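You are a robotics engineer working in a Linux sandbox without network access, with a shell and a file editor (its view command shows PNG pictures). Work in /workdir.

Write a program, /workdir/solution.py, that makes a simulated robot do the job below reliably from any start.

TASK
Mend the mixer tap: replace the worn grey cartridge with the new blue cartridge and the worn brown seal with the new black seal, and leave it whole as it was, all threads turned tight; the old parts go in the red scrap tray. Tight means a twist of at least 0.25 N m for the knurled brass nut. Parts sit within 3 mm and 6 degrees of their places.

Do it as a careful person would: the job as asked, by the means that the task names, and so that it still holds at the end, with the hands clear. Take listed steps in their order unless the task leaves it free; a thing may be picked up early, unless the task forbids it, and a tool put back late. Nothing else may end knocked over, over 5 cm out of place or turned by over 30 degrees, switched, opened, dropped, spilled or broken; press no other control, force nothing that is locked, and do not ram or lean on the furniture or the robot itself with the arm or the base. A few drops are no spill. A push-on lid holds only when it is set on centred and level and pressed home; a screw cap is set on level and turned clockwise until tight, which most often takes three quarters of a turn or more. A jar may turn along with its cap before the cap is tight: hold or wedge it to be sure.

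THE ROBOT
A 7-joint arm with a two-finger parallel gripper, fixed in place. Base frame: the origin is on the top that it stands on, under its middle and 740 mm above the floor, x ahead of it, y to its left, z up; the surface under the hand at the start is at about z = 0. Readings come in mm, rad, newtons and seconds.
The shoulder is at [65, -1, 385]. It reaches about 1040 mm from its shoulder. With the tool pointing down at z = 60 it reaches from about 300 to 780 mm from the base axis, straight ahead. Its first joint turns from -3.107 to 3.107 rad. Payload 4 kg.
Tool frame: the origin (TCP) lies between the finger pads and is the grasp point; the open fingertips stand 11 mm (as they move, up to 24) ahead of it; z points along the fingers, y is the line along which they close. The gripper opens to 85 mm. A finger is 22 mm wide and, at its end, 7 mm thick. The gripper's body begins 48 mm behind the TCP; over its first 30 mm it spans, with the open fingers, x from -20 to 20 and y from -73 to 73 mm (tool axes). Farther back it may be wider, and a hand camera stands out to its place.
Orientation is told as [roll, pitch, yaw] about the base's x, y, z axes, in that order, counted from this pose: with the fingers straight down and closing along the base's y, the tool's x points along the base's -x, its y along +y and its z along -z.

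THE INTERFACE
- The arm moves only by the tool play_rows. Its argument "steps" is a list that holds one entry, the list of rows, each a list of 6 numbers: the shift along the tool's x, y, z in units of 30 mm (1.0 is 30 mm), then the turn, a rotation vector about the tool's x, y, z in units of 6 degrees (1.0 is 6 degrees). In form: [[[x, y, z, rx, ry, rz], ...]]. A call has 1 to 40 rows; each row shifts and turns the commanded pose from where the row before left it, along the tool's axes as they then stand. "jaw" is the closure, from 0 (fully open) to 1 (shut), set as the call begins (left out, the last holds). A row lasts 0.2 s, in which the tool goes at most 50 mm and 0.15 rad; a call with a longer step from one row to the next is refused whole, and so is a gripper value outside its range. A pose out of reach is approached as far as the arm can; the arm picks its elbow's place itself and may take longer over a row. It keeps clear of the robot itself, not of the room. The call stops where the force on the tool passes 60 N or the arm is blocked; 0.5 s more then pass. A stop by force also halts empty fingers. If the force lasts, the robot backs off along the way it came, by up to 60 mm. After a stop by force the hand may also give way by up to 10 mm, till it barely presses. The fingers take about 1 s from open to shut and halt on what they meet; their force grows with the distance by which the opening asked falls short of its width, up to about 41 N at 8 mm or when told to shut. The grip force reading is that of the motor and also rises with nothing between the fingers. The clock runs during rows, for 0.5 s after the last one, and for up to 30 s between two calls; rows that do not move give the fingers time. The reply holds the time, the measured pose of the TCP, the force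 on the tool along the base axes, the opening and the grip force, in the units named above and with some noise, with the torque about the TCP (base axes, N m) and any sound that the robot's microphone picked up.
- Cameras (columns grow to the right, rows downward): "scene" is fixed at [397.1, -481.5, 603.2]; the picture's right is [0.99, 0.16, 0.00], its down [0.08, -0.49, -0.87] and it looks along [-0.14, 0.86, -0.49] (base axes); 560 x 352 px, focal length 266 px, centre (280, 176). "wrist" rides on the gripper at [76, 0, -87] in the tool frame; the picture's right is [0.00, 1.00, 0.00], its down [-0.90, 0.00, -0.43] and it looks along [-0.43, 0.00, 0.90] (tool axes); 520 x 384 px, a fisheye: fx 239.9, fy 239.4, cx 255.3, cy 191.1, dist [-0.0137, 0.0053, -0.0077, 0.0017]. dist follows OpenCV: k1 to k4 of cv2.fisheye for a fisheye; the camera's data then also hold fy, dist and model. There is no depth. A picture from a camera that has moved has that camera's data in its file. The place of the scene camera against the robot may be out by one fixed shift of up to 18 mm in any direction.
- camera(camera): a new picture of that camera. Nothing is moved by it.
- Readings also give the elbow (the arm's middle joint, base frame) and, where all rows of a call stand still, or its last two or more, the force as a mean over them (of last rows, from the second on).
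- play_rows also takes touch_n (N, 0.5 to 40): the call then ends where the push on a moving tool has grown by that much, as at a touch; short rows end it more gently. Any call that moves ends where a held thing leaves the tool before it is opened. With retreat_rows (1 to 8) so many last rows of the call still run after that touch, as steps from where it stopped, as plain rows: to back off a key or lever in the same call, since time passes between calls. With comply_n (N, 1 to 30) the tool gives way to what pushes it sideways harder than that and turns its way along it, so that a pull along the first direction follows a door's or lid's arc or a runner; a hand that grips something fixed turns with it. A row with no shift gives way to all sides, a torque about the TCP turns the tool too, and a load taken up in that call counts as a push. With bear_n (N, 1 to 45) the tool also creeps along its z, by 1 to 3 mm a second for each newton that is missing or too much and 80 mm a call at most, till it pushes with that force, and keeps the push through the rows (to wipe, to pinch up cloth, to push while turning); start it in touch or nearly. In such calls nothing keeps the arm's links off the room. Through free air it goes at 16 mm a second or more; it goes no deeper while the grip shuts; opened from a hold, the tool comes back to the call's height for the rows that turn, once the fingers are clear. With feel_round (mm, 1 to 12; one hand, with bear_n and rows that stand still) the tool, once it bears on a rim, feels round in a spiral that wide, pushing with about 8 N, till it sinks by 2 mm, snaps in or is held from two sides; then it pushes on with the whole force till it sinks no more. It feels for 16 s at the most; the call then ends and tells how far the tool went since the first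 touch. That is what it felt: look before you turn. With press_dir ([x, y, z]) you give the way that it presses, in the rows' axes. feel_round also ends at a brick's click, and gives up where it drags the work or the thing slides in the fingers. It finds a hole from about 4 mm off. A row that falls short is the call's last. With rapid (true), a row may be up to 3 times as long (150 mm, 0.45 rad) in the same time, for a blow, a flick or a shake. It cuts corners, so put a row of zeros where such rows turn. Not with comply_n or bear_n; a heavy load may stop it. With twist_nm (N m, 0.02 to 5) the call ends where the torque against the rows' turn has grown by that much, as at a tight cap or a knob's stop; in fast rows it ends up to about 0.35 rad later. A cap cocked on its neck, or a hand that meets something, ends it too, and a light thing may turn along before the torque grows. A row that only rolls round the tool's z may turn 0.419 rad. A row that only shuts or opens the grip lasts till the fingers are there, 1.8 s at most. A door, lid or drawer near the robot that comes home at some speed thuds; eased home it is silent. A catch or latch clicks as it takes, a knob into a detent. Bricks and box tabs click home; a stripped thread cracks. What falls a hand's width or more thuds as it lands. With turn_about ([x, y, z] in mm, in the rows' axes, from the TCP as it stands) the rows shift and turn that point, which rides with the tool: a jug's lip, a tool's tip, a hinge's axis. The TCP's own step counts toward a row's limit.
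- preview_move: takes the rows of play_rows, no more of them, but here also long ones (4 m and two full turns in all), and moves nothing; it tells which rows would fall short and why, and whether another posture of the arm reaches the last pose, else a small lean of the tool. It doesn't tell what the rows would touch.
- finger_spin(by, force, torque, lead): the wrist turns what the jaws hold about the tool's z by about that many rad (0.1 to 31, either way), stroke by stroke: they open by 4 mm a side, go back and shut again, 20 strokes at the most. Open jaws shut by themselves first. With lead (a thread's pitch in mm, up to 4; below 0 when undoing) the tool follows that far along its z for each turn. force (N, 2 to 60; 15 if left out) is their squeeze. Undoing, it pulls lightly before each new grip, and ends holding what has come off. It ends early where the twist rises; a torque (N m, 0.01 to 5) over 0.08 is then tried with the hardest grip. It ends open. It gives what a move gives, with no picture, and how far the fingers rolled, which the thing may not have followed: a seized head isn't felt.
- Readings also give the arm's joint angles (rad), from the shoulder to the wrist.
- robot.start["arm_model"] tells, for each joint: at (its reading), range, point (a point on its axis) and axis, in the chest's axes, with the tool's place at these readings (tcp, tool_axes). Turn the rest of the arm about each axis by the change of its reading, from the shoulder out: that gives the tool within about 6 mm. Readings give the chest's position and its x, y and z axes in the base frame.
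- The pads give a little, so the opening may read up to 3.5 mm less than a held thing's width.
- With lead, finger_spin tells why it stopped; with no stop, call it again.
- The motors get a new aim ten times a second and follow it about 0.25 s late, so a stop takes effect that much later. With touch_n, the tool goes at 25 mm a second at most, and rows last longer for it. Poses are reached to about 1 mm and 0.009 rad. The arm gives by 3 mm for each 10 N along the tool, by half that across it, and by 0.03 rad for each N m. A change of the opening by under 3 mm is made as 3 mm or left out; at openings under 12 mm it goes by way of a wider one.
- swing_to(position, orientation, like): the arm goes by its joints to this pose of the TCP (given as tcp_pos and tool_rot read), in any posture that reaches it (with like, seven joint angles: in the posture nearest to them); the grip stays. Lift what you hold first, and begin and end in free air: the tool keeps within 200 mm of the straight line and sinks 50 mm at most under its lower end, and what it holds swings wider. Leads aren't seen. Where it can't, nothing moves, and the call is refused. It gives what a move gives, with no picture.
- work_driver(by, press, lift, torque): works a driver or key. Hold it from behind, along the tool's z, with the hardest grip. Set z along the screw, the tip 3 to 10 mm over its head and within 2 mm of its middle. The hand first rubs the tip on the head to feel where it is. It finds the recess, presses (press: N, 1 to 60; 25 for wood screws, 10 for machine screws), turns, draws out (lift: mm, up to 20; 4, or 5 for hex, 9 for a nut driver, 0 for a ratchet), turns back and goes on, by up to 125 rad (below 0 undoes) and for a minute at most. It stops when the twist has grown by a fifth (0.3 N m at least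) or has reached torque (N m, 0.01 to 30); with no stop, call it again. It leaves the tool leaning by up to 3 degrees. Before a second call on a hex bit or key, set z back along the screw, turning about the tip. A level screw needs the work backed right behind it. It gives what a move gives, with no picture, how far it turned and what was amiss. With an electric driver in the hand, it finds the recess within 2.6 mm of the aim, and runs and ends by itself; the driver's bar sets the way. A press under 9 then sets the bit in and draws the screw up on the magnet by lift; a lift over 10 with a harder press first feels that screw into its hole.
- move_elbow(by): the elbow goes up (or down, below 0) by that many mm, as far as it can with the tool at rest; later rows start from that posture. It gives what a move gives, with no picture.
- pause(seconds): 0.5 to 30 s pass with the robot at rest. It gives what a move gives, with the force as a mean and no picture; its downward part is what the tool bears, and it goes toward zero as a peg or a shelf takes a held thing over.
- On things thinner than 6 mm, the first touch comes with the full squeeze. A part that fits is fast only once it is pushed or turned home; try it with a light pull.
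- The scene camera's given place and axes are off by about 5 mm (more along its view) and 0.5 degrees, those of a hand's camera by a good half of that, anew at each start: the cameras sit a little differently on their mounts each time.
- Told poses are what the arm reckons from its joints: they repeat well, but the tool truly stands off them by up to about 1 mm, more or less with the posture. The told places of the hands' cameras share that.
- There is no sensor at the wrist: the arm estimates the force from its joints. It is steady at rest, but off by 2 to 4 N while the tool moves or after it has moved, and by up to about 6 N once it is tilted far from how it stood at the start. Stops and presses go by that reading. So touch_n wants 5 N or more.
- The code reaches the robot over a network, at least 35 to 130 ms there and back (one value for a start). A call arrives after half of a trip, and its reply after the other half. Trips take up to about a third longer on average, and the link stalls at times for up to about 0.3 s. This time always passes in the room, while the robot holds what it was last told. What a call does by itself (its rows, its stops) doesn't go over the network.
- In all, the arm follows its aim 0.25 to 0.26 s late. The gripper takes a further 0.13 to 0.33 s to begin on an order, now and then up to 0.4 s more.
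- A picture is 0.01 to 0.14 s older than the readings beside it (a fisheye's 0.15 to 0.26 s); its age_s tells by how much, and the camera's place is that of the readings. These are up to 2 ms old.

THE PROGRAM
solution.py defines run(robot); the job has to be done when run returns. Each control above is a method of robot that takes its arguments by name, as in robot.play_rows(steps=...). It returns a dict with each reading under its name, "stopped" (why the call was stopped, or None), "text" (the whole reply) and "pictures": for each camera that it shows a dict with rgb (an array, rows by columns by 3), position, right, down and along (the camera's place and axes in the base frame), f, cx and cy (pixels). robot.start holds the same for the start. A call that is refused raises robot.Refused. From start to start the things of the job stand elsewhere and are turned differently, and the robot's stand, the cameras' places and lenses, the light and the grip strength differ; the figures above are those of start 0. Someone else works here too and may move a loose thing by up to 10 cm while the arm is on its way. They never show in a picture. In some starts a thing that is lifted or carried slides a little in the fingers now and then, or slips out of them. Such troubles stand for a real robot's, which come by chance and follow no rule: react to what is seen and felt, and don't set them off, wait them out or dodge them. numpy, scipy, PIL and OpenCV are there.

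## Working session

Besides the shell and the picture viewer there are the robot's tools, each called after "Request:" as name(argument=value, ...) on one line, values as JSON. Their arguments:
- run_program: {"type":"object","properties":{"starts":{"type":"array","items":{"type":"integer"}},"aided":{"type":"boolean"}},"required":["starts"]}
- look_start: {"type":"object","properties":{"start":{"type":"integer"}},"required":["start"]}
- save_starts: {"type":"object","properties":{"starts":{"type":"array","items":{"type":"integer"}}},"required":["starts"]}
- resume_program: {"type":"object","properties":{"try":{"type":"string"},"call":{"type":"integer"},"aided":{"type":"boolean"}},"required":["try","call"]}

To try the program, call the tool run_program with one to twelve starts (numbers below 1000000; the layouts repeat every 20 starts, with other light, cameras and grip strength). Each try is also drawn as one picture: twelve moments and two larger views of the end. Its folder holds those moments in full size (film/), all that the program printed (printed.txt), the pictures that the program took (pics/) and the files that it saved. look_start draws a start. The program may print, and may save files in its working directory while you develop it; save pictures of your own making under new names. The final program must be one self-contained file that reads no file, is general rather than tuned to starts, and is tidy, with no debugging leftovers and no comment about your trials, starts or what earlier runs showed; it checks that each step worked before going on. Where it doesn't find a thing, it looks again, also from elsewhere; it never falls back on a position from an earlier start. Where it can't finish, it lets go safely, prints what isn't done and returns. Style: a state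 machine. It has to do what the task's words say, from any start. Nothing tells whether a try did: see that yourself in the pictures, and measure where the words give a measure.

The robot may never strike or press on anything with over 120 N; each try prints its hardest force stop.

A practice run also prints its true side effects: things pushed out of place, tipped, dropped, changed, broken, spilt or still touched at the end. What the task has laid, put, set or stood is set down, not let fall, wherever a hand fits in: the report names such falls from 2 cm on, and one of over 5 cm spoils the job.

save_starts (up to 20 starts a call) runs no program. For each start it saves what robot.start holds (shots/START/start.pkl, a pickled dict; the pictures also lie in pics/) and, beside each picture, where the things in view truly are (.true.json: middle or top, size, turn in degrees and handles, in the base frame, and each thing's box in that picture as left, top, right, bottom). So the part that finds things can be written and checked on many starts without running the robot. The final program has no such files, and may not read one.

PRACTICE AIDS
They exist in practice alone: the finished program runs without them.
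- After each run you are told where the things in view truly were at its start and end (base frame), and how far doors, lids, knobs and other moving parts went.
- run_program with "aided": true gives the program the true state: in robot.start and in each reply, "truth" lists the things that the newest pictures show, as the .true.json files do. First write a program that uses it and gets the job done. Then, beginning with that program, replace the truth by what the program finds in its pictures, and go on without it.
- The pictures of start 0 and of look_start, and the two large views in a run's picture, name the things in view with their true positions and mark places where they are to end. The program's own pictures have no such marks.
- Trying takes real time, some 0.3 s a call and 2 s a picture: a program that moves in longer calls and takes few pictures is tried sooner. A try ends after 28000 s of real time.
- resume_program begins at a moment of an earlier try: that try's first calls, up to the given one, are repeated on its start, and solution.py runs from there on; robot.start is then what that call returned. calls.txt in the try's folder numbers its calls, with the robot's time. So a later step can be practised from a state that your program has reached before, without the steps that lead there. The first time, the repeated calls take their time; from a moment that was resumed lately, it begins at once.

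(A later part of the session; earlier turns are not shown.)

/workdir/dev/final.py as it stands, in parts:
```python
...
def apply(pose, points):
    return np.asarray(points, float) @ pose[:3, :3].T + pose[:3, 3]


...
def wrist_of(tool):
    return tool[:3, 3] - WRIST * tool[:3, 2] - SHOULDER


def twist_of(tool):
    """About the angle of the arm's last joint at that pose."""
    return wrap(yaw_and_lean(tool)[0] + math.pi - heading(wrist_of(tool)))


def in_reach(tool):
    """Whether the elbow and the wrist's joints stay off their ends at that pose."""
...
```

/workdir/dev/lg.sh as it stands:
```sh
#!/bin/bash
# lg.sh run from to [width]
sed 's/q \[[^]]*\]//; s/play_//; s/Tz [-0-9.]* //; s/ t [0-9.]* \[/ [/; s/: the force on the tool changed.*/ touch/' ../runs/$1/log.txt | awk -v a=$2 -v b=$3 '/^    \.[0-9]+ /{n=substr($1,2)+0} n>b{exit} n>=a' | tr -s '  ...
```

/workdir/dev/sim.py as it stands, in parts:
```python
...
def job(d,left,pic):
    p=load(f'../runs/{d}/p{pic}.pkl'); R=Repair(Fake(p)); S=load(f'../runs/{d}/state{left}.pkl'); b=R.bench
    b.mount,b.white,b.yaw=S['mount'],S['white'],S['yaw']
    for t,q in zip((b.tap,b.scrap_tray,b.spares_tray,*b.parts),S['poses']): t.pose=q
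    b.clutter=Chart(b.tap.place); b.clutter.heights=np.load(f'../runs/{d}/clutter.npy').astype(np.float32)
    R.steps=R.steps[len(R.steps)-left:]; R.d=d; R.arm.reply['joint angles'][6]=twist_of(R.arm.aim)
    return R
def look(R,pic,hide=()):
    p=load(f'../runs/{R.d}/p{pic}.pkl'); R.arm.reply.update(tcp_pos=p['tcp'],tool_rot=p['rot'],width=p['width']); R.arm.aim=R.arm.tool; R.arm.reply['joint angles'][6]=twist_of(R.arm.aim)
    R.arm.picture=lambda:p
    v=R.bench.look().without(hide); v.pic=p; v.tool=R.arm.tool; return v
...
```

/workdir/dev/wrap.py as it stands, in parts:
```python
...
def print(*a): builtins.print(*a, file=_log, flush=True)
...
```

```bash
cd /workdir/dev; cat p_things.py p_find.py; cat wrap.py hook_drop.py
```

```text
# ---------------------------------------------------------------- the things of the job

@dataclass(eq=False)
class Thing:
    name: str
    shape: Shape
    colours: tuple
    symmetry: float = 0.0     # the least turn about its axis after which it is the same; 0 if round
    seat: float = 0.0         # the height of its foot in the tap
    top: float = 0.0          # and that of its top
    waist: float = 0.0        # the height over its foot at which it is gripped
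    width: float = 0.0        # its diameter there
    spare_hold: tuple = None  # another place to grip it, as in holds
    pose: np.ndarray = None
    lost_at: np.ndarray = None  # where to begin the search for it while its pose is not known

    @cached_property
    def middle(self):
        return (self.shape.hull.min(0) + self.shape.hull.max(0)) / 2

    @cached_property
    def radius(self):
        return np.abs(self.shape.hull - self.middle).max()

    @property
    def flat(self):
        """It is a ring, the same either way up."""
        return self.shape.height < 10

    @property
    def soft(self):
        return self.name.endswith("seal")

    @property
    def levered(self):
        return self.symmetry > math.pi

    @property
    def place(self):
        return apply(self.pose, self.middle)

    @property
    def last_seen(self):
        return self.lost_at if self.pose is None else self.pose[:3, 3]

    def holds(self):
        """Where it can be gripped: cost, point, closing direction (None: any across it) and width."""
        yield 0.0, self.waist * Z, None, self.width
        if not self.flat:
            yield 0.4, (self.waist + 4) * Z, None, self.width
            yield 0.0 if self.levered else 3.0, self.middle[2] * Z, Z, self.shape.height
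        if self.spare_hold:
            yield 2.0, *self.spare_hold

    def ups(self):
        """The directions in its frame that can point up when it rests: upright, on its side, over."""
        if self.levered:
            return [Z, *(level(-roll) for roll in np.linspace(-0.14, math.pi + 0.14, 5)), -Z]
        return [Z, Y] if self.flat else [Z, Y, -Z]

    def leans(self):
        """The same for when it leans on something."""
        tilts = [0.7] if self.flat else [-0.4, 0.4, -2.7, 2.7] if self.levered else [0.5, 1.15, 2.0, 2.65]
        return [turn(-tilt * X) @ Z for tilt in tilts]

    def rests(self, ups):
        """Its poses on a level top with these directions up, and with its middle over the origin."""
        step = 8 / self.radius
        for up in ups:
            rotation = turn(math.pi * Y if up[2] < -0.999 else turn_onto(up, Z))
            span = self.symmetry if abs(up[2]) > 0.999 else math.tau
            for angle in np.arange(0, span or step, step):
                pose = turn(angle * Z) @ rotation
                yield frame([*-(pose @ self.middle)[:2], -(self.shape.hull @ up).min()], pose)


PLATE = np.array([69.55, 59.68, 6.0])                            # the corner of the tap's plate
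SCREWS = grid([-56, 56], [-46, 46], [6])                         # their heads, on the plate
DOTS = np.array([[-3.45, -8.64, 25.8], [3.45, -8.64, 25.8]])     # red and blue, on the handle
NECK_TOP, STEM_TOP = 107.0, 125.0                                # of the cartridge in the tap
TRAY = np.array([75.0, 55.0, 16.0])
TRAY_FLOOR = 4.0


def make_tap():
    boxes = [(PLATE * [-1, -1, 0], PLATE), ((-13, -102, 42), (13, -24, 62))]
    body = Shape([(15.3, 25, 6, 68), (15.3, 19, 68, 83)], boxes, shiny=True, step=4)
    return Thing("tap", body, ("grey",), math.tau)


def walls(corner, width=4):
    """The four boxes that make the border of a top with that corner."""
    x, y, z = corner
    return [((-x, -y, 0), (x, width - y, z)), ((-x, y - width, 0), (x, y, z)),
            ((-x, -y, 0), (width - x, y, z)), ((x - width, -y, 0), (x, y, z))]


def make_tray(name, colour):
    boxes = [(TRAY * [-1, -1, 0], (*TRAY[:2], TRAY_FLOOR)), *walls(TRAY)]
    return Thing(name, Shape(boxes=boxes, step=5), (colour,), math.pi)


def make_parts():
    """The parts in the order in which they come off, then the two new ones."""
    handle = Shape([(0, 20.8, 0, 21), (0, 19, 21, 25)], [((-9.65, -81.3, 19.5), (9.65, -19, 25))],
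                   rims=[(20.8, 0), (20, 23.35)], shiny=True)
    shroud = Shape([(23.5, 25.55, 0, 32), (12.1, 23.3, 32, 36), (12.1, 20, 36, 38)],
                   rims=[(25.55, 0), (23.5, 0), (24.3, 33), (12.1, 38), (12.1, 35.5)], shiny=True)
    nut = Shape([(19.15, 22.5, 0, 32), (11.65, 22, 29, 32)],
                rims=[(22.5, 0), (19.15, 0), (22, 32), (11.65, 32), (11.65, 29)], shiny=True)
    ring = Shape([(11.45, 17.4, 0, 7)], shiny=True)
    seal = Shape([(11.35, 16.4, 0, 5.5)])
    cartridge = Shape([(0, 15, 0, 30), (0, 10.8, 30, 54)],
                      [((-4.5, -4.5, 54), (4.5, 4.5, 72)), ((-18, -3, 21), (18, 3, 30))])
    lever, body = (22 * Z - 38 * Y, X, 19.3), (10 * Z, None, 30)
    return [Thing("handle", handle, ("grey", "black"), math.tau, 106.5, 131.5, 11.5, 42, lever),
            Thing("shroud", shroud, ("grey", "black"), 0, 68, 106, 16, 51),
            Thing("nut", nut, ("brass",), 0, 69, 101, 16, 45),
            Thing("pressure ring", ring, ("grey",), 0, 91, 98, 3.5, 35),
            Thing("worn seal", seal, ("brown",), 0, 83, 91, 4, 33),
            Thing("worn cartridge", cartridge, ("grey", "brown", "black"), math.pi, 53, STEM_TOP, 43, 22, body),
            Thing("new cartridge", cartridge, ("blue",), math.pi, 53, STEM_TOP, 43, 22, body),
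            Thing("new seal", seal, ("black",), 0, 83, 91, 4, 33)]

# ---------------------------------------------------------------- finding things

SLIDING = (2, 2, 0, 0, 0, 0.1)      # the leeway of a thing that lies on a known top


def correlate(image, pixels, weights, reach):
    """The weighted mean of the image at the pixels, for all their shifts of up to reach."""
    pixels = np.round(pixels).astype(int)
    low, size = pixels.min(0), np.ptp(pixels, axis=0) + 1
    template = np.zeros((size[1], size[0], weights.shape[1]), np.float32)
    np.add.at(template, tuple((pixels - low).T[::-1]), weights / len(pixels))
    window = cv2.warpAffine(image, np.float32([[1, 0, reach - low[0]], [0, 1, reach - low[1]]]),
                            tuple(map(int, size + 2 * reach)), flags=cv2.INTER_NEAREST)
    return cv2.matchTemplate(window, template, cv2.TM_CCORR)


def slide_to_match(thing, view, colour, pose, reach):
    """The best score of the thing within reach of the pose, in a level shift, and that pose."""
    eye, middle = eye_in(pose, view), apply(pose, thing.middle)
    pixels, normals = view.trace(pose, thing.shape.outline(eye))
    faces = view.project(apply(pose, thing.shape.surface(eye, pose[2, :3])))
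    if not len(faces):
        return 0.0, pose
    reach = math.ceil(reach * view.focus[0] / np.linalg.norm(eye))
    nx, ny = normals.T
    score = correlate(view.soft_edges, pixels, np.stack([nx * nx - ny * ny, 2 * nx * ny], 1), reach)
    score *= correlate(colour, faces, np.ones((len(faces), 1)), reach)
    shift = np.array(np.unravel_index(score.argmax(), score.shape)[::-1]) - reach
    return score.max(), shifted(pose, view.on_level(view.project(middle) + shift, middle[2]) - middle)


def refine(thing, views, pose, leeway, reaches=(3, 1.5, 1)):
    """Fit the pose to the edges; leeway is that of its shifts and turns along the base's axes."""
    middle = apply(pose, thing.middle)

    def pose_of(values):
        return shifted(turned(pose, turn(values[3:]), middle), values[:3])

    return pose_of(fit_outline(thing.shape, views, pose_of, np.array(leeway, float), reaches))


def likeness(thing, views, pose):
    """How well the thing at that pose explains the pictures, by its edges and its colour."""
    edges = edge_scores(thing.shape, views, pose)
    coloured, seen = 0.0, 3.0
    for view in views:
        pixels = view.project(apply(pose, thing.shape.surface(eye_in(pose, view), pose[2, :3])))
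        coloured += sample(view.mask(*thing.colours), pixels).sum()
        seen += sample(view.open, pixels).sum()
    share = coloured / seen if "grey" in thing.colours else min(1.0, 1.35 * coloured / seen)
    score = edges.sum() / (len(edges) + 20) * share
    if thing.name == "handle" and pose[2, 2] > 0.7:
        clearest = max(find_dots(view, apply(pose, DOTS), 4)[1] for view in views)
        score *= 1.3 if clearest > 0.1 else 0.5
    return score


def candidates(thing, view, spots, reach, ups=(Z,)):
    """The poses that match best near the spots, as (score, pose), the best first."""
    colour, rests = view.mask(*thing.colours), list(thing.rests(ups))
    found = [slide_to_match(thing, view, colour, shifted(rest, spot), reach)
             for spot in spots for rest in rests]
    return sorted(found, key=lambda item: -item[0])


def distinct(thing, found, count, distance, angle=math.pi):
    """The first so many of the candidates that differ from all before them in place or tilt."""
    kept = []
    for score, pose in found:
        if len(kept) < count and all(
                apart(apply(pose, thing.middle), apply(other, thing.middle)) > distance
                or angle_between(pose[:3, 2], other[:3, 2]) > angle for _, other in kept):
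            kept.append((score, pose))
    return kept


def likely_spots(thing, view, chart=None):
    """The places where the picture has a patch of the thing's size and colour, and the chart none."""
    cell, steps = 5, np.arange(-140, 141)
    points = view.eye * [1, 1, 0] + grid(steps * cell, steps * cell, [thing.middle[2] / 2])
    colour = sample(view.mask(*thing.colours), view.project(points))
    colour = (colour * (chart.at(points) == 0 if chart else 1)).reshape(len(steps), -1)
    patch = blur(colour, 0.6 * thing.radius / cell) - blur(colour, 1.2 * thing.radius / cell)
    peaks = (patch == cv2.dilate(patch, np.ones((7, 7)))) & (patch > 0.02)
    return points[peaks.ravel()][np.argsort(-patch[peaks])] * [1, 1, 0]


def certainty(part, views, pose):
    """The likeness, but low unless every view that could show the part does so, and enough could."""
    scores = [max(likeness(part, [view], pose), 0.02) for view in views]
    shares = [sample(view.open, view.project(apply(pose, part.shape.hull))).mean() for view in views]
    missing = max(1.0 - sum(shares), 0.0)
    return math.exp(np.average(np.log([*scores, 0.02]), weights=[*shares, missing]))


def identify(part, views, spots, reach, ups, floor_at=None):
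    """The certainty and pose of the part near the spots, from two or more views."""
    best = (0.0, None)
    for view in views:
        for _, pose in distinct(part, candidates(part, view, spots, reach, ups), 6, 6, 0.6):
            pose = refine(part, views, pose, [4, 4, 4, 0.15, 0.15, 0.15], (6, 3, 2, 1))
            if floor_at:
                best = max(best, at_rest(part, views, pose, floor_at(apply(pose, part.middle))), key=first)
            else:
                best = max(best, (certainty(part, views, pose), pose), key=first)
    return best


def at_rest(part, views, pose, floor):
    """The certainty and pose of the part as it lies: squarely on a top of that height, or else so."""
    if part.flat and pose[2, 2] < 0:
        pose = turned(pose, turn(math.pi * pose[:3, 0]), apply(pose, part.middle))
    up, hull = pose[2, :3], part.shape.hull
    rest = min([Z, -Z, unit(up * [1, 1, 0])], key=lambda way: angle_between(way, up))
    square = turned(pose, turn(turn_onto(pose[:3, :3] @ rest, Z)), apply(pose, part.middle))
    square = shifted(square, (floor - apply(square, hull)[:, 2].min()) * Z)
    square = refine(part, views, square, SLIDING)
    lowest = apply(pose, hull)[:, 2].min()
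    doubt = np.interp(lowest, [-5, -1, floor + 4, floor + 20], [0.5, 0.87, 0.87, 0.6])
    return max((certainty(part, views, square), square),
               (certainty(part, views, pose) * doubt, pose), key=first)


def fit_in_hand(part, view, tool, held, opening):
    """The part's shift along the tool's x and y and its turn about its axis, against held."""
    waist = apply(held, part.waist * Z)
    squashed = np.diag([1, min(1, (opening + 1) / part.width), 1])

    def pose_of(values):
        return tool @ shifted(turned(held, squashed @ turn(values[2] * held[:3, 2]), waist), [*values[:2], 0])

    values = fit_outline(part.shape, [view], pose_of, np.array([3, 1, 0.1 * (part.symmetry > 0)]), (7, 4, 2, 1.2))
    return values, likeness(part, [view], pose_of(values))


# ======== development wrapper
import builtins, traceback, pickle, time, sys
_log = open('log.txt', 'w')
def print(*a): builtins.print(*a, file=_log, flush=True)
np.set_printoptions(precision=1, suppress=True, linewidth=200)
G = dict(n=0, pic=0, truth={})
class Proxy:
    def __init__(s, r): s.r = r; s.start = r.start; s.Refused = r.Refused
    def __getattr__(s, name):
        def call(**kw):
            G['n'] += 1
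            rep = getattr(s.r, name)(**kw)
            for t in rep.get('truth') or []: G['truth'][t['name']] = t
            if name == 'camera':
                R = G['job']; a = R.arm; d = dict(rep['pictures']['wrist']); d.update(tcp=a.reply['tcp_pos'], rot=a.reply['tool_rot'], width=a.opening, truth=rep.get('truth'), mount=R.bench.mount, white=R.bench.white, tap=R.bench.tap.pose)
                pickle.dump(d, open(f'p{G["n"]}.pkl', 'wb')); G['pic'] = G['n']
                for t in rep.get('truth') or []:
                    if R.steps and R.bench.clutter is not None and t['name'] == TN.get(R.part.name, R.part.name): print('    T', apply(np.linalg.inv(R.bench.tap.pose), t['centre']), 'tilt', t['tilt'], 'yaw', t['yaw'], t['foot_top_z'])
            elif name == 'preview_move': print('      preview', repr(rep.get('would fall short'))[:150])
            else:
                extra = [l for l in rep['text'].split('\n') if not l.startswith(('clock', 'tcp_pos', 'tool_rot', 'ft_', 'width', 'finger_force', 'elbow', 'chest', 'mean force', 'joint', 'stops so'))]
                opts = {k: (round(v, 2) if isinstance(v, float) else v) for k, v in kw.items() if k not in ('steps', 'like', 'position', 'orientation')}
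                T = G['job'].bench.tap.pose; p = np.array(rep['tcp_pos']); p = p if T is None else apply(np.linalg.inv(T), p)
                print(f'    .{G["n"]} {name[:5]}', len(kw['steps'][0]) if 'steps' in kw else '', opts or '', 't', rep['clock'], p, f"L{math.degrees(math.hypot(*rep['tool_rot'][:2])):.1f}", 'F', rep['ft_force'], 'Tz', rep['ft_torque'][2], 'w', rep['width'], 'q', np.array(rep['joint angles'])[[2, 5, 6]], ' | '.join(x[:70] for x in extra))
            return rep
        return call
def short(x):
    T = G['job'].bench.tap.pose
    if isinstance(x, np.ndarray) and x.shape == (4, 4):
        y = x if T is None else relative(T, x)
        return f'<{y[:3, 3]} tilt {math.degrees(tilt_of(y)):.0f} yaw {math.degrees(heading(y[:3, 0])):.0f}>'
    if isinstance(x, (tuple, list)): return '(' + ' '.join(short(y) for y in x if not isinstance(y, (View, list))) + ')'
    if isinstance(x, (float, np.floating)): return f'{x:.2f}'
    if isinstance(x, Thing): return x.name
    if isinstance(x, Grip): return f'Grip{short(x.tool)} w{x.width}+{x.play} up{x.up}'
    if isinstance(x, np.ndarray): return str(x.round(2).tolist())
    return '' if isinstance(x, (View, Bench, Repair)) else str(x)
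def spy(owner, name, args=slice(0, 0)):
    f = owner[name] if isinstance(owner, dict) else getattr(owner, name)
    def g(*a, **k):
        t0 = time.process_time(); r = f(*a, **k); print(f'  {name}{short(a[args])} -> {short(r)} p{G["pic"]} {time.process_time() - t0:.1f}s'); return r
    owner.__setitem__(name, g) if isinstance(owner, dict) else setattr(owner, name, g)
for n in ('examine', 'examine_tap', 'follow'): spy(Bench, n, slice(1, 2))
_bare = Bench.is_bare
def _is_bare(s, view, tool):
    points = apply(tool, np.vstack([s.load, hand_points(round(s.arm.opening + PLAY))])); pixels = view.project(np.unique(np.round(points[points[:, 2] < 40] / 3) * [3, 3, 0], axis=0))
    r = _bare(s, view, tool); print(f"  is_bare {r} {sample(view.open - view.mask('green', 'red'), pixels).mean():.2f} open {sample(view.open, pixels).mean():.2f} p{G['pic']}"); return r
Bench.is_bare = _is_bare
for n in ('is_seated', 'choose_grip'): spy(Repair, n)
for n in ('fit_in_hand', 'calibrate'): spy(globals(), n)
_lk = likeness
def likeness(thing, views, pose):
    r = _lk(thing, views, pose); who = sys._getframe(1).f_code.co_name
    if who in ('is_seated', 'take'): print(f'   L[{who}] {thing.name} {r:.2f} {short(pose)}')
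    return r
TN = {'handle': 'mixer handle', 'shroud': 'chrome shroud', 'nut': 'knurled brass nut', 'worn seal': 'worn brown seal', 'worn cartridge': 'worn grey cartridge', 'new cartridge': 'new blue cartridge', 'new seal': 'new black seal'}
def state_spy(name):
    f = getattr(Repair, name)
    def g(s):
        print(f'{name.upper()} [{s.part.name if s.steps else ""}] call {G["n"]} t {s.arm.reply["clock"]}')
        if name == 'begin_step': pickle.dump({k: v for k, v in dict(aim=s.arm.aim, mount=s.bench.mount, white=s.bench.white, yaw=s.bench.yaw, poses=[t.pose for t in (s.bench.tap, s.bench.scrap_tray, s.bench.spares_tray, *s.bench.parts)], left=len(s.steps), call=G['n'], placed=[p.name for p in s.placed]).items()}, open(f'state{len(s.steps)}.pkl', 'wb'))
        if 'HOOK' in globals():
            r = HOOK(s, name)
            if r: return r
        try: r = f(s)
        except (Failed, Slipped): raise
        except Exception: print(traceback.format_exc()); raise
        if name == 'survey':
            print('  survey', *[f'{t.name} {short(t.pose)}' for t in (s.bench.scrap_tray, s.bench.spares_tray, *s.bench.parts[-2:])]); np.save('clutter.npy', s.bench.clutter.heights.astype(np.uint16))
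        if name == 'locate' and s.steps and s.part.pose is not None and r == s.take and (t := G['truth'].get(TN.get(s.part.name, s.part.name))):
            print('  truth - mine', np.array(t['centre']) - s.part.place, 'tilt', t['tilt'], 'yaw', t['yaw'], round(math.degrees(heading(s.part.pose[:3, 0]))))
        return r
    setattr(Repair, name, g)
for n in STATES: state_spy(n)
def run(robot):
    G['job'] = Repair(Proxy(robot))
    try: G['job'].run()
    except Exception: print(traceback.format_exc()); builtins.print('crash', traceback.format_exc()[-300:]); raise
    builtins.print('left', len(G['job'].steps))

import random
_follow = Arm.follow
def follow(self, poses, **o):
    rng = G.setdefault('rng', random.Random(int(abs(self.robot.start['tcp_pos'][0]) * 1000 + self.robot.start['pictures']['wrist']['rgb'].sum())))
    J = G['job']
    if self.holding and sys._getframe(1).f_code.co_name == 'travel' and J.tries == 1 and G.get('dropped') != len(J.steps) and rng.random() < PDROP:
        G['dropped'] = len(J.steps)
        k = rng.randrange(1, max(2, len(poses) - 2)); _follow(self, poses[:k], **o)
        print('FORCED DROP'); _follow(self, poses[k:k + 3], jaw=max(0, 1 - (self.opening + 24) / 85)); self.holding = False; self.aim = self.tool
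        raise Slipped
    return _follow(self, poses, **o)
Arm.follow = follow
PDROP = 0.3
```

```bash
cd /workdir/dev; ls ../runs | tail -10; ./lg.sh $(ls ../runs | grep '^032' | grep -E '_?3$' | head -1) 540 745 170 | grep -v '^ \.[0-9]* rows 1 ' | head -150
```

```text
031_start5
031_start6
032_start1
032_start10
032_start14
032_start16
032_start19
032_start3
032_start6
032_start7
 .540 4 [ -0.1 -0.3 170.2] L0.1 F [0.9, -2.3, -1.8] w 85.3 
LOCATE [nut] call 540 t 832.0
 .541 1 {'jaw': 0.0} [ -0.1 -0.6 170. ] L0.0 F [0.5, -2.3, -1.8] w 85.3 
 .542 1 [ -0.1 -0.6 170. ] L0.0 F [0.5, -2.3, -1.8] w 85.3 
 T [ 1.1 0.7 85. ] tilt 0 yaw -31.0 [69.0, 101.0]
 L[is_seated] nut 0.54 <[ 0.5 0.1 69. ] tilt 0 yaw 6>
 is_seated() -> True p543 0.1s
The nut is fitted.
BEGIN_STEP [shroud] call 543 t 833.6
LOCATE [shroud] call 543 t 833.6
 .544 1 {'jaw': 0.0} [ -0.1 -0.6 170. ] L0.0 F [0.7, -2.1, -1.6] w 85.3 
 .545 5 [100.9 52.4 106.7] L0.2 F [0.1, -2.1, 0.3] w 85.3 
 .546 1 [100.5 51.9 106.8] L0.2 F [0.3, -0.7, -0.1] w 85.3 
 T [101.8 -32.5 29. ] tilt 30 yaw -167.0 [-3.0, 61.0]
 .548 3 [100.7 -42.3 106.8] L0.3 F [1.1, 0.0, -1.5] w 85.3 
 .549 1 [101.1 -42.3 106.3] L0.2 F [0.4, 0.4, -0.9] w 85.3 
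 T [101.8 -32.5 29. ] tilt 30 yaw -167.0 [-3.0, 61.0]
 follow(scrap tray) -> 0.69 p550 0.1s
 .551 12 [ 61.4 -32.8 106.8] L0.2 F [-0.1, -0.8, 0.9] w 85.3 
 .552 1 [ 62. -32.2 106.1] L0.2 F [0.9, -0.7, -0.5] w 85.3 
 T [101.8 -32.5 29. ] tilt 30 yaw -167.0 [-3.0, 61.0]
 .554 3 [141.3 -32.1 106.6] L0.1 F [1.5, 0.1, -1.9] w 85.3 
 .555 1 [141. -32.4 106.8] L0.2 F [1.3, 0.3, -2.2] w 85.3 
 T [101.8 -32.5 29. ] tilt 30 yaw -167.0 [-3.0, 61.0]
 examine(shroud) -> (0.23 <[110.3 -32.4 12.2] tilt 29 yaw -101>) p556 5.3s
 truth - mine [ 0.6 -0.2 0.1] tilt 30 yaw -167.0 -108
TAKE [shroud] call 556 t 846.8
 choose_grip() -> Grip<[ 96.8 -32.3 37.1] tilt 152 yaw -30> w51+14.0 up[0. 0. 1.] p556 0.2s
 .557 1 {'jaw': 0.24} [141. -32.4 106.8] L0.3 F [1.2, 0.3, -2.0] w 65.1 
 .558 8 [ 75. -32.5 78.8] L28.7 F [1.4, 1.1, -0.7] w 65.1 
 .559 1 [ 74.7 -32.9 78.4] L28.6 F [1.1, 1.2, -0.7] w 65.1 
 T [101.8 -32.5 29. ] tilt 30 yaw -167.0 [-3.0, 61.0]
 L[take] shroud 0.28 <[110.3 -33.1 12.2] tilt 29 yaw -102>
 .561 10 {'touch_n': 12} [ 79. -33. 72.2] L28.4 F [1.2, -2.6, 2.3] w 65.1 stopped in row 4 touch
 .562 1 [ 75.2 -32.9 78.1] L28.6 F [0.7, -0.5, -0.3] w 65.1 
LOCATE [shroud] call 562 t 857.4
 .563 1 {'jaw': 0.0} [ 75.4 -33. 78.3] L28.6 F [0.6, -0.4, -0.1] w 85.3 
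 .564 13 [101.5 52.4 106.6] L0.1 F [0.7, -0.9, -0.1] w 85.3 
 .565 1 [101.1 52. 106.4] L0.1 F [0.2, -1.1, -0.3] w 85.3 
 T [101.8 -32.5 29. ] tilt 30 yaw -167.0 [-3.0, 61.0]
 .567 3 [101.2 -43.2 106.3] L0.2 F [1.4, -0.1, -1.8] w 85.3 
 .568 1 [101.5 -43.2 106.2] L0.2 F [0.1, 0.4, 0.5] w 85.3 
 T [101.8 -32.5 29. ] tilt 30 yaw -167.0 [-3.0, 61.0]
 follow(scrap tray) -> 0.18 p569 0.1s
 .570 12 [ 61.5 -33. 106.6] L0.2 F [1.6, 0.1, -1.6] w 85.3 
 .571 1 [ 61.5 -32.7 106.6] L0.2 F [1.4, 0.2, -1.6] w 85.3 
 T [101.8 -32.5 29. ] tilt 30 yaw -167.0 [-3.0, 61.0]
 .573 3 [142.2 -31.8 106.3] L0.0 F [1.3, 0.5, -2.6] w 85.3 
 .574 1 [141.7 -31.9 106.3] L0.2 F [1.1, 0.9, -3.0] w 85.3 
 T [101.8 -32.5 29. ] tilt 30 yaw -167.0 [-3.0, 61.0]
 examine(shroud) -> (0.24 <[110.2 -32.4 12.4] tilt 28 yaw -86>) p575 5.4s
 truth - mine [ 0.6 -0.2 -0.1] tilt 30 yaw -167.0 -93
TAKE [shroud] call 575 t 872.6
 choose_grip() -> Grip<[ 96.8 -32.3 37.2] tilt 152 yaw -30> w51+14.0 up[0. 0. 1.] p575 0.2s
 .576 1 {'jaw': 0.24} [141.7 -31.9 106.3] L0.2 F [0.8, 0.9, -2.9] w 65.1 
 .577 8 [ 75.2 -32.2 77.8] L28.6 F [1.6, 0.0, -2.1] w 65.1 
 .578 1 [ 75.2 -32.7 77.7] L28.7 F [2.2, 0.7, -0.8] w 65.1 
 T [101.8 -32.5 29. ] tilt 30 yaw -167.0 [-3.0, 61.0]
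 L[take] shroud 0.29 <[110.3 -32.8 12.4] tilt 28 yaw -87>
 .580 10 {'touch_n': 12} [ 79.3 -31.9 72.5] L28.4 F [1.7, -1.4, -1.1] w 65.1 stopped in row 4 touch
 .581 1 [ 74.6 -32.8 78.2] L28.9 F [0.2, -0.1, -0.9] w 65.1 
LOCATE [shroud] call 581 t 883.4
 .582 1 {'jaw': 0.0} [ 74.6 -32.8 78.2] L29.0 F [0.0, -0.1, -0.8] w 85.3 
 .583 13 [100.9 51.8 106.5] L0.1 F [2.5, -1.7, 0.1] w 85.3 
 .584 1 [100.9 52. 107. ] L0.2 F [3.2, -1.7, 0.1] w 85.3 
 T [101.8 -32.5 29. ] tilt 30 yaw -167.0 [-3.0, 61.0]
 .586 3 [101.8 -43.1 106.2] L0.3 F [0.3, -0.9, -1.0] w 85.3 
 .587 1 [101.3 -43.4 107.1] L0.2 F [0.0, -1.8, -0.7] w 85.3 
 T [101.8 -32.5 29. ] tilt 30 yaw -167.0 [-3.0, 61.0]
 follow(scrap tray) -> 0.11 p588 0.1s
 .589 12 [ 61.9 -32.5 106. ] L0.3 F [1.8, -0.5, -1.4] w 85.3 
 .590 1 [ 61.8 -32.6 106.3] L0.2 F [2.1, -0.5, -1.4] w 85.3 
 T [101.8 -32.5 29. ] tilt 30 yaw -167.0 [-3.0, 61.0]
 .592 3 [141.3 -32.8 106.4] L0.0 F [0.9, 0.1, -1.4] w 85.3 
 .593 1 [141.6 -33.4 106.7] L0.2 F [1.3, -0.2, -1.8] w 85.3 
 T [101.8 -32.5 29. ] tilt 30 yaw -167.0 [-3.0, 61.0]
 examine(shroud) -> (0.24 <[110.2 -32.5 12.2] tilt 29 yaw -86>) p594 5.4s
 truth - mine [ 0.7 -0.1 0.1] tilt 30 yaw -167.0 -93
TAKE [shroud] call 594 t 898.5
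 choose_grip() -> Grip<[ 96.7 -32.4 37.1] tilt 152 yaw -30> w51+14.0 up[0. 0. 1.] p594 0.2s
 .595 1 {'jaw': 0.24} [141.6 -33.4 106.6] L0.2 F [1.4, -0.4, -1.8] w 65.1 
 .596 8 [ 75.5 -33.1 78.9] L28.8 F [0.8, 0.8, -0.1] w 65.1 
 .597 1 [ 75.1 -32.1 77.2] L28.8 F [0.5, 1.7, -1.4] w 65.1 
 .598 1 [ 75.1 -32.1 77.4] L28.8 F [0.5, 1.8, -1.2] w 65.1 
 T [101.8 -32.5 29. ] tilt 30 yaw -167.0 [-3.0, 61.0]
 L[take] shroud 0.30 <[110.4 -32.8 12.2] tilt 29 yaw -87>
 .600 10 {'touch_n': 12} [ 77.9 -31.3 72.8] L28.3 F [0.6, 0.1, 0.0] w 65.1 stopped in row 4 touch
 .601 1 [ 74.6 -31.4 78. ] L28.4 F [1.0, -0.8, -1.6] w 65.1 
LOCATE [shroud] call 601 t 910.0
 .602 1 {'jaw': 0.0} [ 74.9 -32.5 77.8] L28.4 F [0.2, -0.7, -2.0] w 85.3 
 .603 13 [101.5 52.6 105.7] L0.3 F [0.7, 1.2, 0.7] w 85.3 
 .604 1 [101.1 52.5 105.9] L0.3 F [1.0, 0.5, 0.6] w 85.3 
 T [101.8 -32.5 29. ] tilt 30 yaw -167.0 [-3.0, 61.0]
 .606 3 [100.4 -42. 106.3] L0.4 F [1.9, -0.4, -0.5] w 85.3 
 .607 1 [100.6 -42.1 106.3] L0.2 F [2.5, -1.6, -0.3] w 85.3 
 T [101.8 -32.5 29. ] tilt 30 yaw -167.0 [-3.0, 61.0]
 follow(scrap tray) -> 0.09 p608 0.1s
 .609 12 [ 61.4 -32.3 105.6] L0.1 F [1.4, -1.7, -0.4] w 85.3 
 .610 1 [ 61.3 -32. 106.4] L0.2 F [1.4, -1.2, -0.4] w 85.3 
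 T [101.8 -32.5 29. ] tilt 30 yaw -167.0 [-3.0, 61.0]
 .612 3 [140.9 -32. 105.4] L0.3 F [1.9, -1.2, -0.9] w 85.3 
 .613 1 [140.8 -32. 105.9] L0.1 F [1.9, -1.0, -1.6] w 85.3 
 T [101.8 -32.5 29. ] tilt 30 yaw -167.0 [-3.0, 61.0]
 examine(shroud) -> (0.25 <[110.2 -32.5 12.1] tilt 29 yaw -86>) p614 5.5s
 .615 12 [109.9 -33.1 240.7] L0.2 F [1.3, 0.2, -0.6] w 85.3 
 .616 1 [110.3 -33.1 240.5] L0.2 F [0.8, 0.8, -0.8] w 85.3 
 T [101.8 -32.5 29. ] tilt 30 yaw -167.0 [-3.0, 61.0]
 .618 5 [ 91.7 54.8 106.4] L0.2 F [-1.5, -1.3, -2.1] w 85.3 
 .619 1 [ 91.7 54.8 106.2] L0.2 F [-0.3, -1.5, -2.2] w 85.3 
 T [101.8 -32.5 29. ] tilt 30 yaw -167.0 [-3.0, 61.0]
 .621 5 [ 91.8 -40.8 106.6] L0.3 F [0.5, -0.9, 1.1] w 85.3 
 .622 1 [ 91.7 -40.7 106.6] L0.2 F [0.5, -0.6, 0.5] w 85.3 
 T [101.8 -32.5 29. ] tilt 30 yaw -167.0 [-3.0, 61.0]
 follow(scrap tray) -> 0.31 p623 0.1s
 .624 12 [ 61.7 -31.5 106.2] L0.1 F [0.4, -1.4, -2.8] w 85.3 
 .625 1 [ 61.8 -31.4 106.2] L0.1 F [0.2, -1.3, -2.8] w 85.3 
 T [101.8 -32.5 29. ] tilt 30 yaw -167.0 [-3.0, 61.0]
 .627 3 [140.7 -32. 105.9] L0.3 F [-0.1, -0.8, 1.0] w 85.3 
 .628 1 [140.8 -32. 106.4] L0.1 F [-0.2, -2.2, 0.5] w 85.3 
 T [101.8 -32.5 29. ] tilt 30 yaw -167.0 [-3.0, 61.0]
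 examine(shroud) -> (0.25 <[110.2 -32.5 12.4] tilt 29 yaw -86>) p629 5.6s
 .630 13 [-172. 86.8 107.1] L0.1 F [2.1, -1.1, 0.6] w 85.3 
 .631 1 [-172.3 87.6 107. ] L0.2 F [0.8, -1.8, 0.3] w 85.3 
 T [101.8 -32.5 29. ] tilt 30 yaw -167.0 [-3.0, 61.0]
 .633 3 [-173. -8.1 106.2] L0.3 F [1.8, 0.3, -1.0] w 85.3 
 .634 1 [-173.1 -7.5 106.3] L0.2 F [1.7, 0.2, -1.1] w 85.3 
 T [101.8 -32.5 29. ] tilt 30 yaw -167.0 [-3.0, 61.0]
 follow(spares tray) -> 1.19 p635 0.1s
 .636 34 [-115. 12.5 106.8] L0.3 F [0.7, -1.2, -2.0] w 85.3 
 .637 1 [-115.5 12.3 106.8] L0.2 F [0.9, -0.4, -1.6] w 85.3 
 T [101.8 -32.5 29. ] tilt 30 yaw -167.0 [-3.0, 61.0]
 .639 3 [-195.7 11.6 106.9] L0.2 F [0.5, 0.4, -1.1] w 85.3 
 .640 1 [-195.1 11.6 106.7] L0.2 F [0.7, -0.4, -1.6] w 85.3 
 T [101.8 -32.5 29. ] tilt 30 yaw -167.0 [-3.0, 61.0]
 examine(shroud) -> (0.09 <[-138.2 6.9 44.7] tilt 111 yaw -102>) p641 5.1s
 .642 34 [-127.3 114.3 106.5] L0.1 F [-0.1, -1.0, -2.1] w 85.3 
 .643 1 [-127.5 114. 106.7] L0.1 F [-0.2, -0.9, -2.3] w 85.3 
 T [101.8 -32.5 29. ] tilt 30 yaw -167.0 [-3.0, 61.0]
 .645 3 [-128.1 18.6 107.3] L0.2 F [0.6, 0.6, 0.4] w 85.3 
 .646 1 [-128. 18.9 107. ] L0.1 F [0.7, 0.2, 0.1] w 85.3 
 T [101.8 -32.5 29. ] tilt 30 yaw -167.0 [-3.0, 61.0]
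 follow(spares tray) -> 0.56 p647 0.1s
 .648 34 [-107.5 20.3 106.6] L0.3 F [2.8, 0.2, -1.7] w 85.3 
 .649 1 [-107.3 20.1 106.6] L0.3 F [2.9, 0.1, -1.6] w 85.3 
 T [101.8 -32.5 29. ] tilt 30 yaw -167.0 [-3.0, 61.0]
 .651 3 [-188.1 20.3 107.1] L0.3 F [1.1, -0.2, -1.8] w 85.3 
 .652 1 [-187.7 20.3 106.8] L0.2 F [1.0, 0.1, -2.2] w 85.3 
 T [101.8 -32.5 29. ] tilt 30 yaw -167.0 [-3.0, 61.0]
 examine(shroud) -> (0.07 <[-136.3 20.3 29.5] tilt 90 yaw -99>) p653 5.0s
 .654 34 [120.8 29.1 239. ] L0.3 F [1.4, 1.9, -0.6] w 85.3 
```

```bash
cd /workdir/runs/032_start3; ls | grep -v '^p[0-9]' ; grep -E '^    \.(558|561|562|580|600|7[2-4][0-9]) ' log.txt | cut -c1-260; grep -nE '^ *(561|580)\b' calls.txt | cut -c1-400; tail -12 log.txt | cut -c1-200
```

```text
calls.txt
clutter.npy
film
film.png
log.txt
pics
printed.txt
solution.py
state10.pkl
state11.pkl
state12.pkl
state13.pkl
state14.pkl
state4.pkl
state5.pkl
state6.pkl
state7.pkl
state8.pkl
state9.pkl
    .558 play_ 8  t 854.2 [ 75.  -32.5  78.8] L28.7 F [1.4, 1.1, -0.7] Tz -0.05 w 65.1 q [ 0.6 -0.2 -1.9] 
    .561 play_ 10 {'touch_n': 12} t 856.6 [ 79.  -33.   72.2] L28.4 F [1.2, -2.6, 2.3] Tz 0.28 w 65.1 q [ 0.5 -0.2 -1.9] stopped in row 4: the force on the tool changed by as much as was aske
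    .562 play_ 1  t 857.4 [ 75.2 -32.9  78.1] L28.6 F [0.7, -0.5, -0.3] Tz 0.1 w 65.1 q [ 0.6 -0.2 -1.8] 
    .580 play_ 10 {'touch_n': 12} t 882.5 [ 79.3 -31.9  72.5] L28.4 F [1.7, -1.4, -1.1] Tz 0.13 w 65.1 q [ 0.5 -0.2 -1.8] stopped in row 4: the force on the tool changed by as much as was aske
    .600 play_ 10 {'touch_n': 12} t 909.2 [ 77.9 -31.3  72.8] L28.3 F [0.6, 0.1, 0.0] Tz -0.01 w 65.1 q [ 0.5 -0.2 -1.7] stopped in row 4: the force on the tool changed by as much as was aske
    .720 play_ 40  t 1118.8 [-404.1   -7.3  114.8] L0.2 F [1.6, 0.3, 0.4] Tz -0.05 w 85.3 q [-1.1  0.8  0.5] out of reach, approached as far as the arm can: row 39 (row 39: the ar
    .721 play_ 8  t 1121.0 [-404.3   -7.3  340. ] L0.2 F [-0.4, -1.4, -1.8] Tz -0.13 w 85.3 q [-1.9  1.3  1.1] 
    .722 swing   t 1126.4 [-417.9   -9.6  339.7] L0.3 F [2.4, -2.0, -1.8] Tz -0.02 w 85.3 q [-0.3  1.1  2.3] 
    .723 play_ 7  t 1128.4 [-418.1   -9.8  116. ] L0.0 F [1.0, -0.6, -1.6] Tz 0.04 w 85.3 q [-0.   0.1  2. ] out of reach, approached as far as the arm can: row 7 (row 7: the arm 
    .724 play_ 1  t 1129.2 [-418.1   -9.7  116.4] L0.1 F [1.1, -0.9, -1.6] Tz 0.04 w 85.3 q [-0.   0.1  2. ] 
    .726 play_ 4  t 1130.1 [-436.1  -27.5  113.7] L2.7 F [1.4, 0.5, -1.1] Tz -0.06 w 85.3 q [-0.   0.1  1.9] out of reach, approached as far as the arm can: row 1 (row 1: the arm 
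    .727 play_ 8  t 1131.1 [-436.2  -27.4  139.4] L2.6 F [2.6, -0.1, -1.0] Tz -0.13 w 85.3 q [-0.1  0.2  1.9] out of reach, approached as far as the arm can: row 2 (row 2: the arm 
    .728 play_ 4  t 1131.9 [-436.3  -27.3  139.2] L2.6 F [2.4, -0.4, -1.0] Tz -0.13 w 85.3 q [-0.1  0.2  1.9] out of reach, approached as far as the arm can: row 1 (row 1: the arm 
    .729 play_ 7  t 1132.7 [-436.3  -27.3  139.2] L2.6 F [2.5, -0.2, -1.2] Tz -0.15 w 85.3 q [-0.1  0.2  1.9] out of reach, approached as far as the arm can: row 1 (row 1: the arm 
    .730 play_ 14  t 1134.1 [-436.3  -27.3  139.2] L2.6 F [2.5, -0.4, -1.2] Tz -0.13 w 85.3 q [-0.1  0.2  1.9] out of reach, approached as far as the arm can: row 1 (row 1: the arm 
    .731 play_ 7  t 1134.9 [-436.3  -27.3  139.2] L2.6 F [2.5, -0.5, -1.0] Tz -0.12 w 85.3 q [-0.1  0.2  1.9] out of reach, approached as far as the arm can: row 1 (row 1: the arm 
    .732 play_ 14  t 1135.7 [-436.3  -27.3  139.2] L2.6 F [2.5, -0.3, -1.0] Tz -0.12 w 85.3 q [-0.1  0.2  1.9] out of reach, approached as far as the arm can: row 1 (row 1: the arm 
    .733 play_ 7  t 1136.5 [-436.3  -27.3  139.2] L2.6 F [2.4, -0.3, -1.2] Tz -0.13 w 85.3 q [-0.1  0.2  1.9] out of reach, approached as far as the arm can: row 1 (row 1: the arm 
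    .734 play_ 12  t 1137.3 [-436.3  -27.3  139.2] L2.6 F [2.4, -0.3, -1.1] Tz -0.13 w 85.3 q [-0.1  0.2  1.9] out of reach, approached as far as the arm can: row 1 (row 1: the arm 
    .735 play_ 7  t 1138.1 [-436.3  -27.3  139.2] L2.6 F [2.4, -0.4, -1.0] Tz -0.13 w 85.3 q [-0.1  0.2  1.9] out of reach, approached as far as the arm can: row 1 (row 1: the arm 
    .736 play_ 12  t 1138.9 [-436.3  -27.3  139.2] L2.6 F [2.3, -0.3, -1.0] Tz -0.14 w 85.3 q [-0.1  0.2  1.9] out of reach, approached as far as the arm can: row 1 (row 1: the arm 
    .737 play_ 7  t 1139.7 [-436.3  -27.3  139.2] L2.6 F [2.6, -0.3, -1.1] Tz -0.13 w 85.3 q [-0.1  0.2  1.9] out of reach, approached as far as the arm can: row 1 (row 1: the arm 
    .738 play_ 1 {'jaw': 1.0} t 1142.3 [-436.3  -27.3  139.2] L2.6 F [2.4, -0.4, -1.0] Tz -0.12 w 0.0 q [-0.1  0.2  1.9] 
    .739 play_ 32  t 1143.2 [-436.3  -27.3  139.2] L2.6 F [2.4, -0.3, -1.0] Tz -0.13 w 0.0 q [-0.1  0.2  1.9] out of reach, approached as far as the arm can: row 1 (row 1: the arm 
    .740 play_ 7  t 1143.9 [-436.3  -27.3  139.2] L2.6 F [2.3, -0.4, -1.1] Tz -0.13 w 0.0 q [-0.1  0.2  1.9] out of reach, approached as far as the arm can: row 1 (row 1: the arm 
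    .741 play_ 32  t 1144.8 [-436.3  -27.3  139.2] L2.6 F [2.4, -0.3, -1.1] Tz -0.12 w 0.0 q [-0.1  0.2  1.9] out of reach, approached as far as the arm can: row 1 (row 1: the arm 
    .742 play_ 7  t 1145.5 [-436.3  -27.3  139.2] L2.6 F [2.3, -0.2, -0.9] Tz -0.13 w 0.0 q [-0.1  0.2  1.9] out of reach, approached as far as the arm can: row 1 (row 1: the arm 
    .743 play_ 7  t 1146.3 [-436.3  -27.3  139.2] L2.6 F [2.6, -0.3, -1.2] Tz -0.13 w 0.0 q [-0.1  0.2  1.9] out of reach, approached as far as the arm can: row 1 (row 1: the arm 
561:561 856.6 s play_rows
580:580 882.5 s play_rows
DRAG [shroud] call 737 t 1139.7
    .738 play_ 1 {'jaw': 1.0} t 1142.3 [-436.3  -27.3  139.2] L2.6 F [2.4, -0.4, -1.0] Tz -0.12 w 0.0 q [-0.1  0.2  1.9] 
    .739 play_ 32  t 1143.2 [-436.3  -27.3  139.2] L2.6 F [2.4, -0.3, -1.0] Tz -0.13 w 0.0 q [-0.1  0.2  1.9] out of reach, approached as far as the arm can: row 1 (row 1: the arm 
    .740 play_ 7  t 1143.9 [-436.3  -27.3  139.2] L2.6 F [2.3, -0.4, -1.1] Tz -0.13 w 0.0 q [-0.1  0.2  1.9] out of reach, approached as far as the arm can: row 1 (row 1: the arm 
    .741 play_ 32  t 1144.8 [-436.3  -27.3  139.2] L2.6 F [2.4, -0.3, -1.1] Tz -0.12 w 0.0 q [-0.1  0.2  1.9] out of reach, approached as far as the arm can: row 1 (row 1: the arm 
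    .742 play_ 7  t 1145.5 [-436.3  -27.3  139.2] L2.6 F [2.3, -0.2, -0.9] Tz -0.13 w 0.0 q [-0.1  0.2  1.9] out of reach, approached as far as the arm can: row 1 (row 1: the arm 
Stopped: the hand does not get to where it is needed.
LET_GO [shroud] call 742 t 1145.5
WITHDRAW [shroud] call 742 t 1145.5
    .743 play_ 7  t 1146.3 [-436.3  -27.3  139.2] L2.6 F [2.6, -0.3, -1.2] Tz -0.13 w 0.0 q [-0.1  0.2  1.9] out of reach, approached as far as the arm can: row 1 (row 1: the arm 
REPORT [shroud] call 743 t 1146.3
Not done: shroud fitted; handle fitted.
```

```bash
cd /workdir/dev; cat p_hand.py; cat x8.py; sed -n 1,60p sim.py
```

```text
# ---------------------------------------------------------------- the hand

DOWN = np.diag([-1.0, 1.0, -1.0])      # the tool's axes with the fingers straight down, at yaw 0
CAMERA = np.array([76.0, 0.0, -87.0])  # in the tool's frame
WIDE_OPEN = 85.0


def fingertips(opening):
    """How far the fingertips stand ahead of the TCP; they swing on an arc as they close."""
    return 11.8 + 0.922 * (math.sqrt(57.1 ** 2 - (opening / 2 - 4.9) ** 2) - 43)


def finger_boxes(opening):
    """Pads, fingers, links and palm as boxes (two corners) in the tool's frame."""
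    pad, tip = opening / 2, fingertips(opening)
    half = [((-11, pad, tip - 18), (11, pad + 8, tip)),
            ((-12, pad, tip - 42), (12, pad + 15, tip - 18)),
            ((-19, pad + 2, tip - 62), (19, pad + 31, tip - 42)),
            ((-20, 0, -80), (20, max(pad + 31, 60), -48))]
    return half + [((low[0], -high[1], low[2]), (high[0], -low[1], high[2])) for low, high in half]


@cache
def hand_points(opening):
    """Points all over the hand, its camera and the wrist, in the tool's frame."""
    fingers = Shape(boxes=finger_boxes(opening), step=4)
    body = Shape([(0, 52, -350, -150)], [((-38, -62, -150), (38, 62, -80)),
                                         ((38, -24, -130), (100, 24, -72))], step=10)
    return np.vstack([fingers.hull, body.hull])
# x8.py run left pics... : views round the truth of the current part + chart
from ex import *
d,left=sys.argv[1],int(sys.argv[2]); ps=list(map(int,sys.argv[3:])); R=job(d,left,ps[0]); b=R.bench; part=R.part; vs=[look(R,p) for p in ps]
T=[t for v in vs for t in v.pic['truth'] if t['name']==TN[part.name]][0]; c=np.array(T['centre'])
g=grid(np.arange(-150,150,1),np.arange(-150,150,1),[0])@b.tap.pose[:3,:3].T+c*[1,1,0]
h=b.chart(part).at(g).reshape(300,300).T[::-1]
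cv2.imwrite('/tmp/a.png',np.hstack([cv2.applyColorMap(np.clip(h*2,0,255).astype(np.uint8),cv2.COLORMAP_JET)]+[zoom(v,c,100,1.5)[...,::-1] for v in vs]))
"""offline: rebuild a Repair object from a run's saved state, without a robot"""
import pickle, math, sys, time, os, glob
import numpy as np, cv2
from tools import load, sheet
for f in 'p_head p_shape p_things p_hand p_view p_calib p_find p_arm p_chart p_repair'.split(): exec(compile(open(f+'.py').read(),f,'exec'))
np.set_printoptions(precision=2,suppress=True,linewidth=200)
cv2.setNumThreads(1)
class Fake:
    Refused=KeyError
    def __init__(s,p): s.start=dict(tcp_pos=p['tcp'],tool_rot=p['rot'],width=p['width'],pictures={'wrist':p},stopped=None); s.start['joint angles']=[0]*7
def job(d,left,pic):
    p=load(f'../runs/{d}/p{pic}.pkl'); R=Repair(Fake(p)); S=load(f'../runs/{d}/state{left}.pkl'); b=R.bench
    b.mount,b.white,b.yaw=S['mount'],S['white'],S['yaw']
    for t,q in zip((b.tap,b.scrap_tray,b.spares_tray,*b.parts),S['poses']): t.pose=q
    b.clutter=Chart(b.tap.place); b.clutter.heights=np.load(f'../runs/{d}/clutter.npy').astype(np.float32)
    R.steps=R.steps[len(R.steps)-left:]; R.d=d; R.arm.reply['joint angles'][6]=twist_of(R.arm.aim)
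    return R
def look(R,pic,hide=()):
    p=load(f'../runs/{R.d}/p{pic}.pkl'); R.arm.reply.update(tcp_pos=p['tcp'],tool_rot=p['rot'],width=p['width']); R.arm.aim=R.arm.tool; R.arm.reply['joint angles'][6]=twist_of(R.arm.aim)
    R.arm.picture=lambda:p
    v=R.bench.look().without(hide); v.pic=p; v.tool=R.arm.tool; return v
def zoom(v,centre,half,s,curves=(),img=None):
    q=v.project(np.array(centre,float)); x0,y0=(q-half).round().astype(int)
    M=np.array([[1/s,0,x0+.5/s-.5],[0,1/s,y0+.5/s-.5]]); im=cv2.warpAffine(v.pic['rgb'] if img is None else img,M,(int(2*half*s),int(2*half*s)),flags=cv2.INTER_CUBIC|cv2.WARP_INVERSE_MAP)
    for P,col in curves:
        for u in (v.project(P)-[x0,y0]+.5)*s-.5: cv2.circle(im,(int(round(u[0]*8)),int(round(u[1]*8))),7,col,-1,cv2.LINE_AA,3)
    return im
def draw(v,shape,pose,half=45,s=3,mid=None):
    o=shape.outline(eye_in(pose,v)); c=apply(pose,(shape.hull.min(0)+shape.hull.max(0))/2) if mid is None else mid
    return zoom(v,c,half,s,[(apply(pose,o[:,:3]),(255,0,255))])
from multiprocessing import Pool
def pmap(f,jobs):
    with Pool(2) as P: return [r for r in P.map(f,jobs,1) if r is not None]
```

```bash
cd /workdir/dev; cat > y1.py <<'E'
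from sim import *
R=job('032_start3',4,560); b=R.bench
print(b.tap.pose)
for p in (560,725):
    v=look(R,p); t=R.arm.tool; print(p,t[:3,3],t[:3,2],wrist_of(t),np.linalg.norm(wrist_of(t)),in_reach(t),twist_of(t))
print(apply(b.tap.pose,[-436,-27,139]))
E
python y1.py; grep -E '^    \.(71[0-9]) ' ../runs/032_start3/log.txt | cut -c1-220
```

```text
[[  0.99   0.12   0.   485.84]
 [ -0.12   0.99   0.   212.45]
 [  0.     0.     1.     0.  ]
 [  0.     0.     0.     1.  ]]
560 [556.1 170.8  78.4] [ 0.47 -0.06 -0.88] [349.84 188.49 -34.42] 398.8730556925291 True -1.0859167564024865
725 [ 69.6 252.9 116.4] [ 0.  0. -1.] [  9.3  252.27  40.9 ] 255.73761405770298 True 2.2726606026290783
[ 49.75 237.9  139.  ]
    .711 play_ 29  t 1096.5 [166.   74.7 106.7] L0.1 F [2.3, 0.8, -0.7] Tz -0.08 w 85.3 q [-1.   1.3  1.4] 
    .712 play_ 1  t 1097.3 [166.   73.9 106.5] L0.1 F [2.3, 0.9, -0.3] Tz -0.06 w 85.3 q [-1.   1.3  1.4] 
    .714 play_ 6  t 1099.2 [ 98.9 142.  197.1] L0.1 F [1.5, 0.7, -0.9] Tz 0.02 w 85.3 q [-1.1  1.4  1.2] 
    .715 play_ 1  t 1100.0 [ 98.9 141.9 196.3] L0.1 F [2.0, 0.4, -0.3] Tz 0.02 w 85.3 q [-1.1  1.4  1.2] 
    .717 play_ 30  t 1108.0 [-120.2   29.8  240.8] L0.2 F [3.6, -1.4, -0.6] Tz 0.04 w 85.3 q [-0.3  0.8 -2.6] 
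    .718 play_ 1  t 1108.8 [-120.    29.9  240.7] L0.1 F [3.7, -1.2, -0.8] Tz 0.02 w 85.3 q [-0.3  0.8 -2.5] 
```

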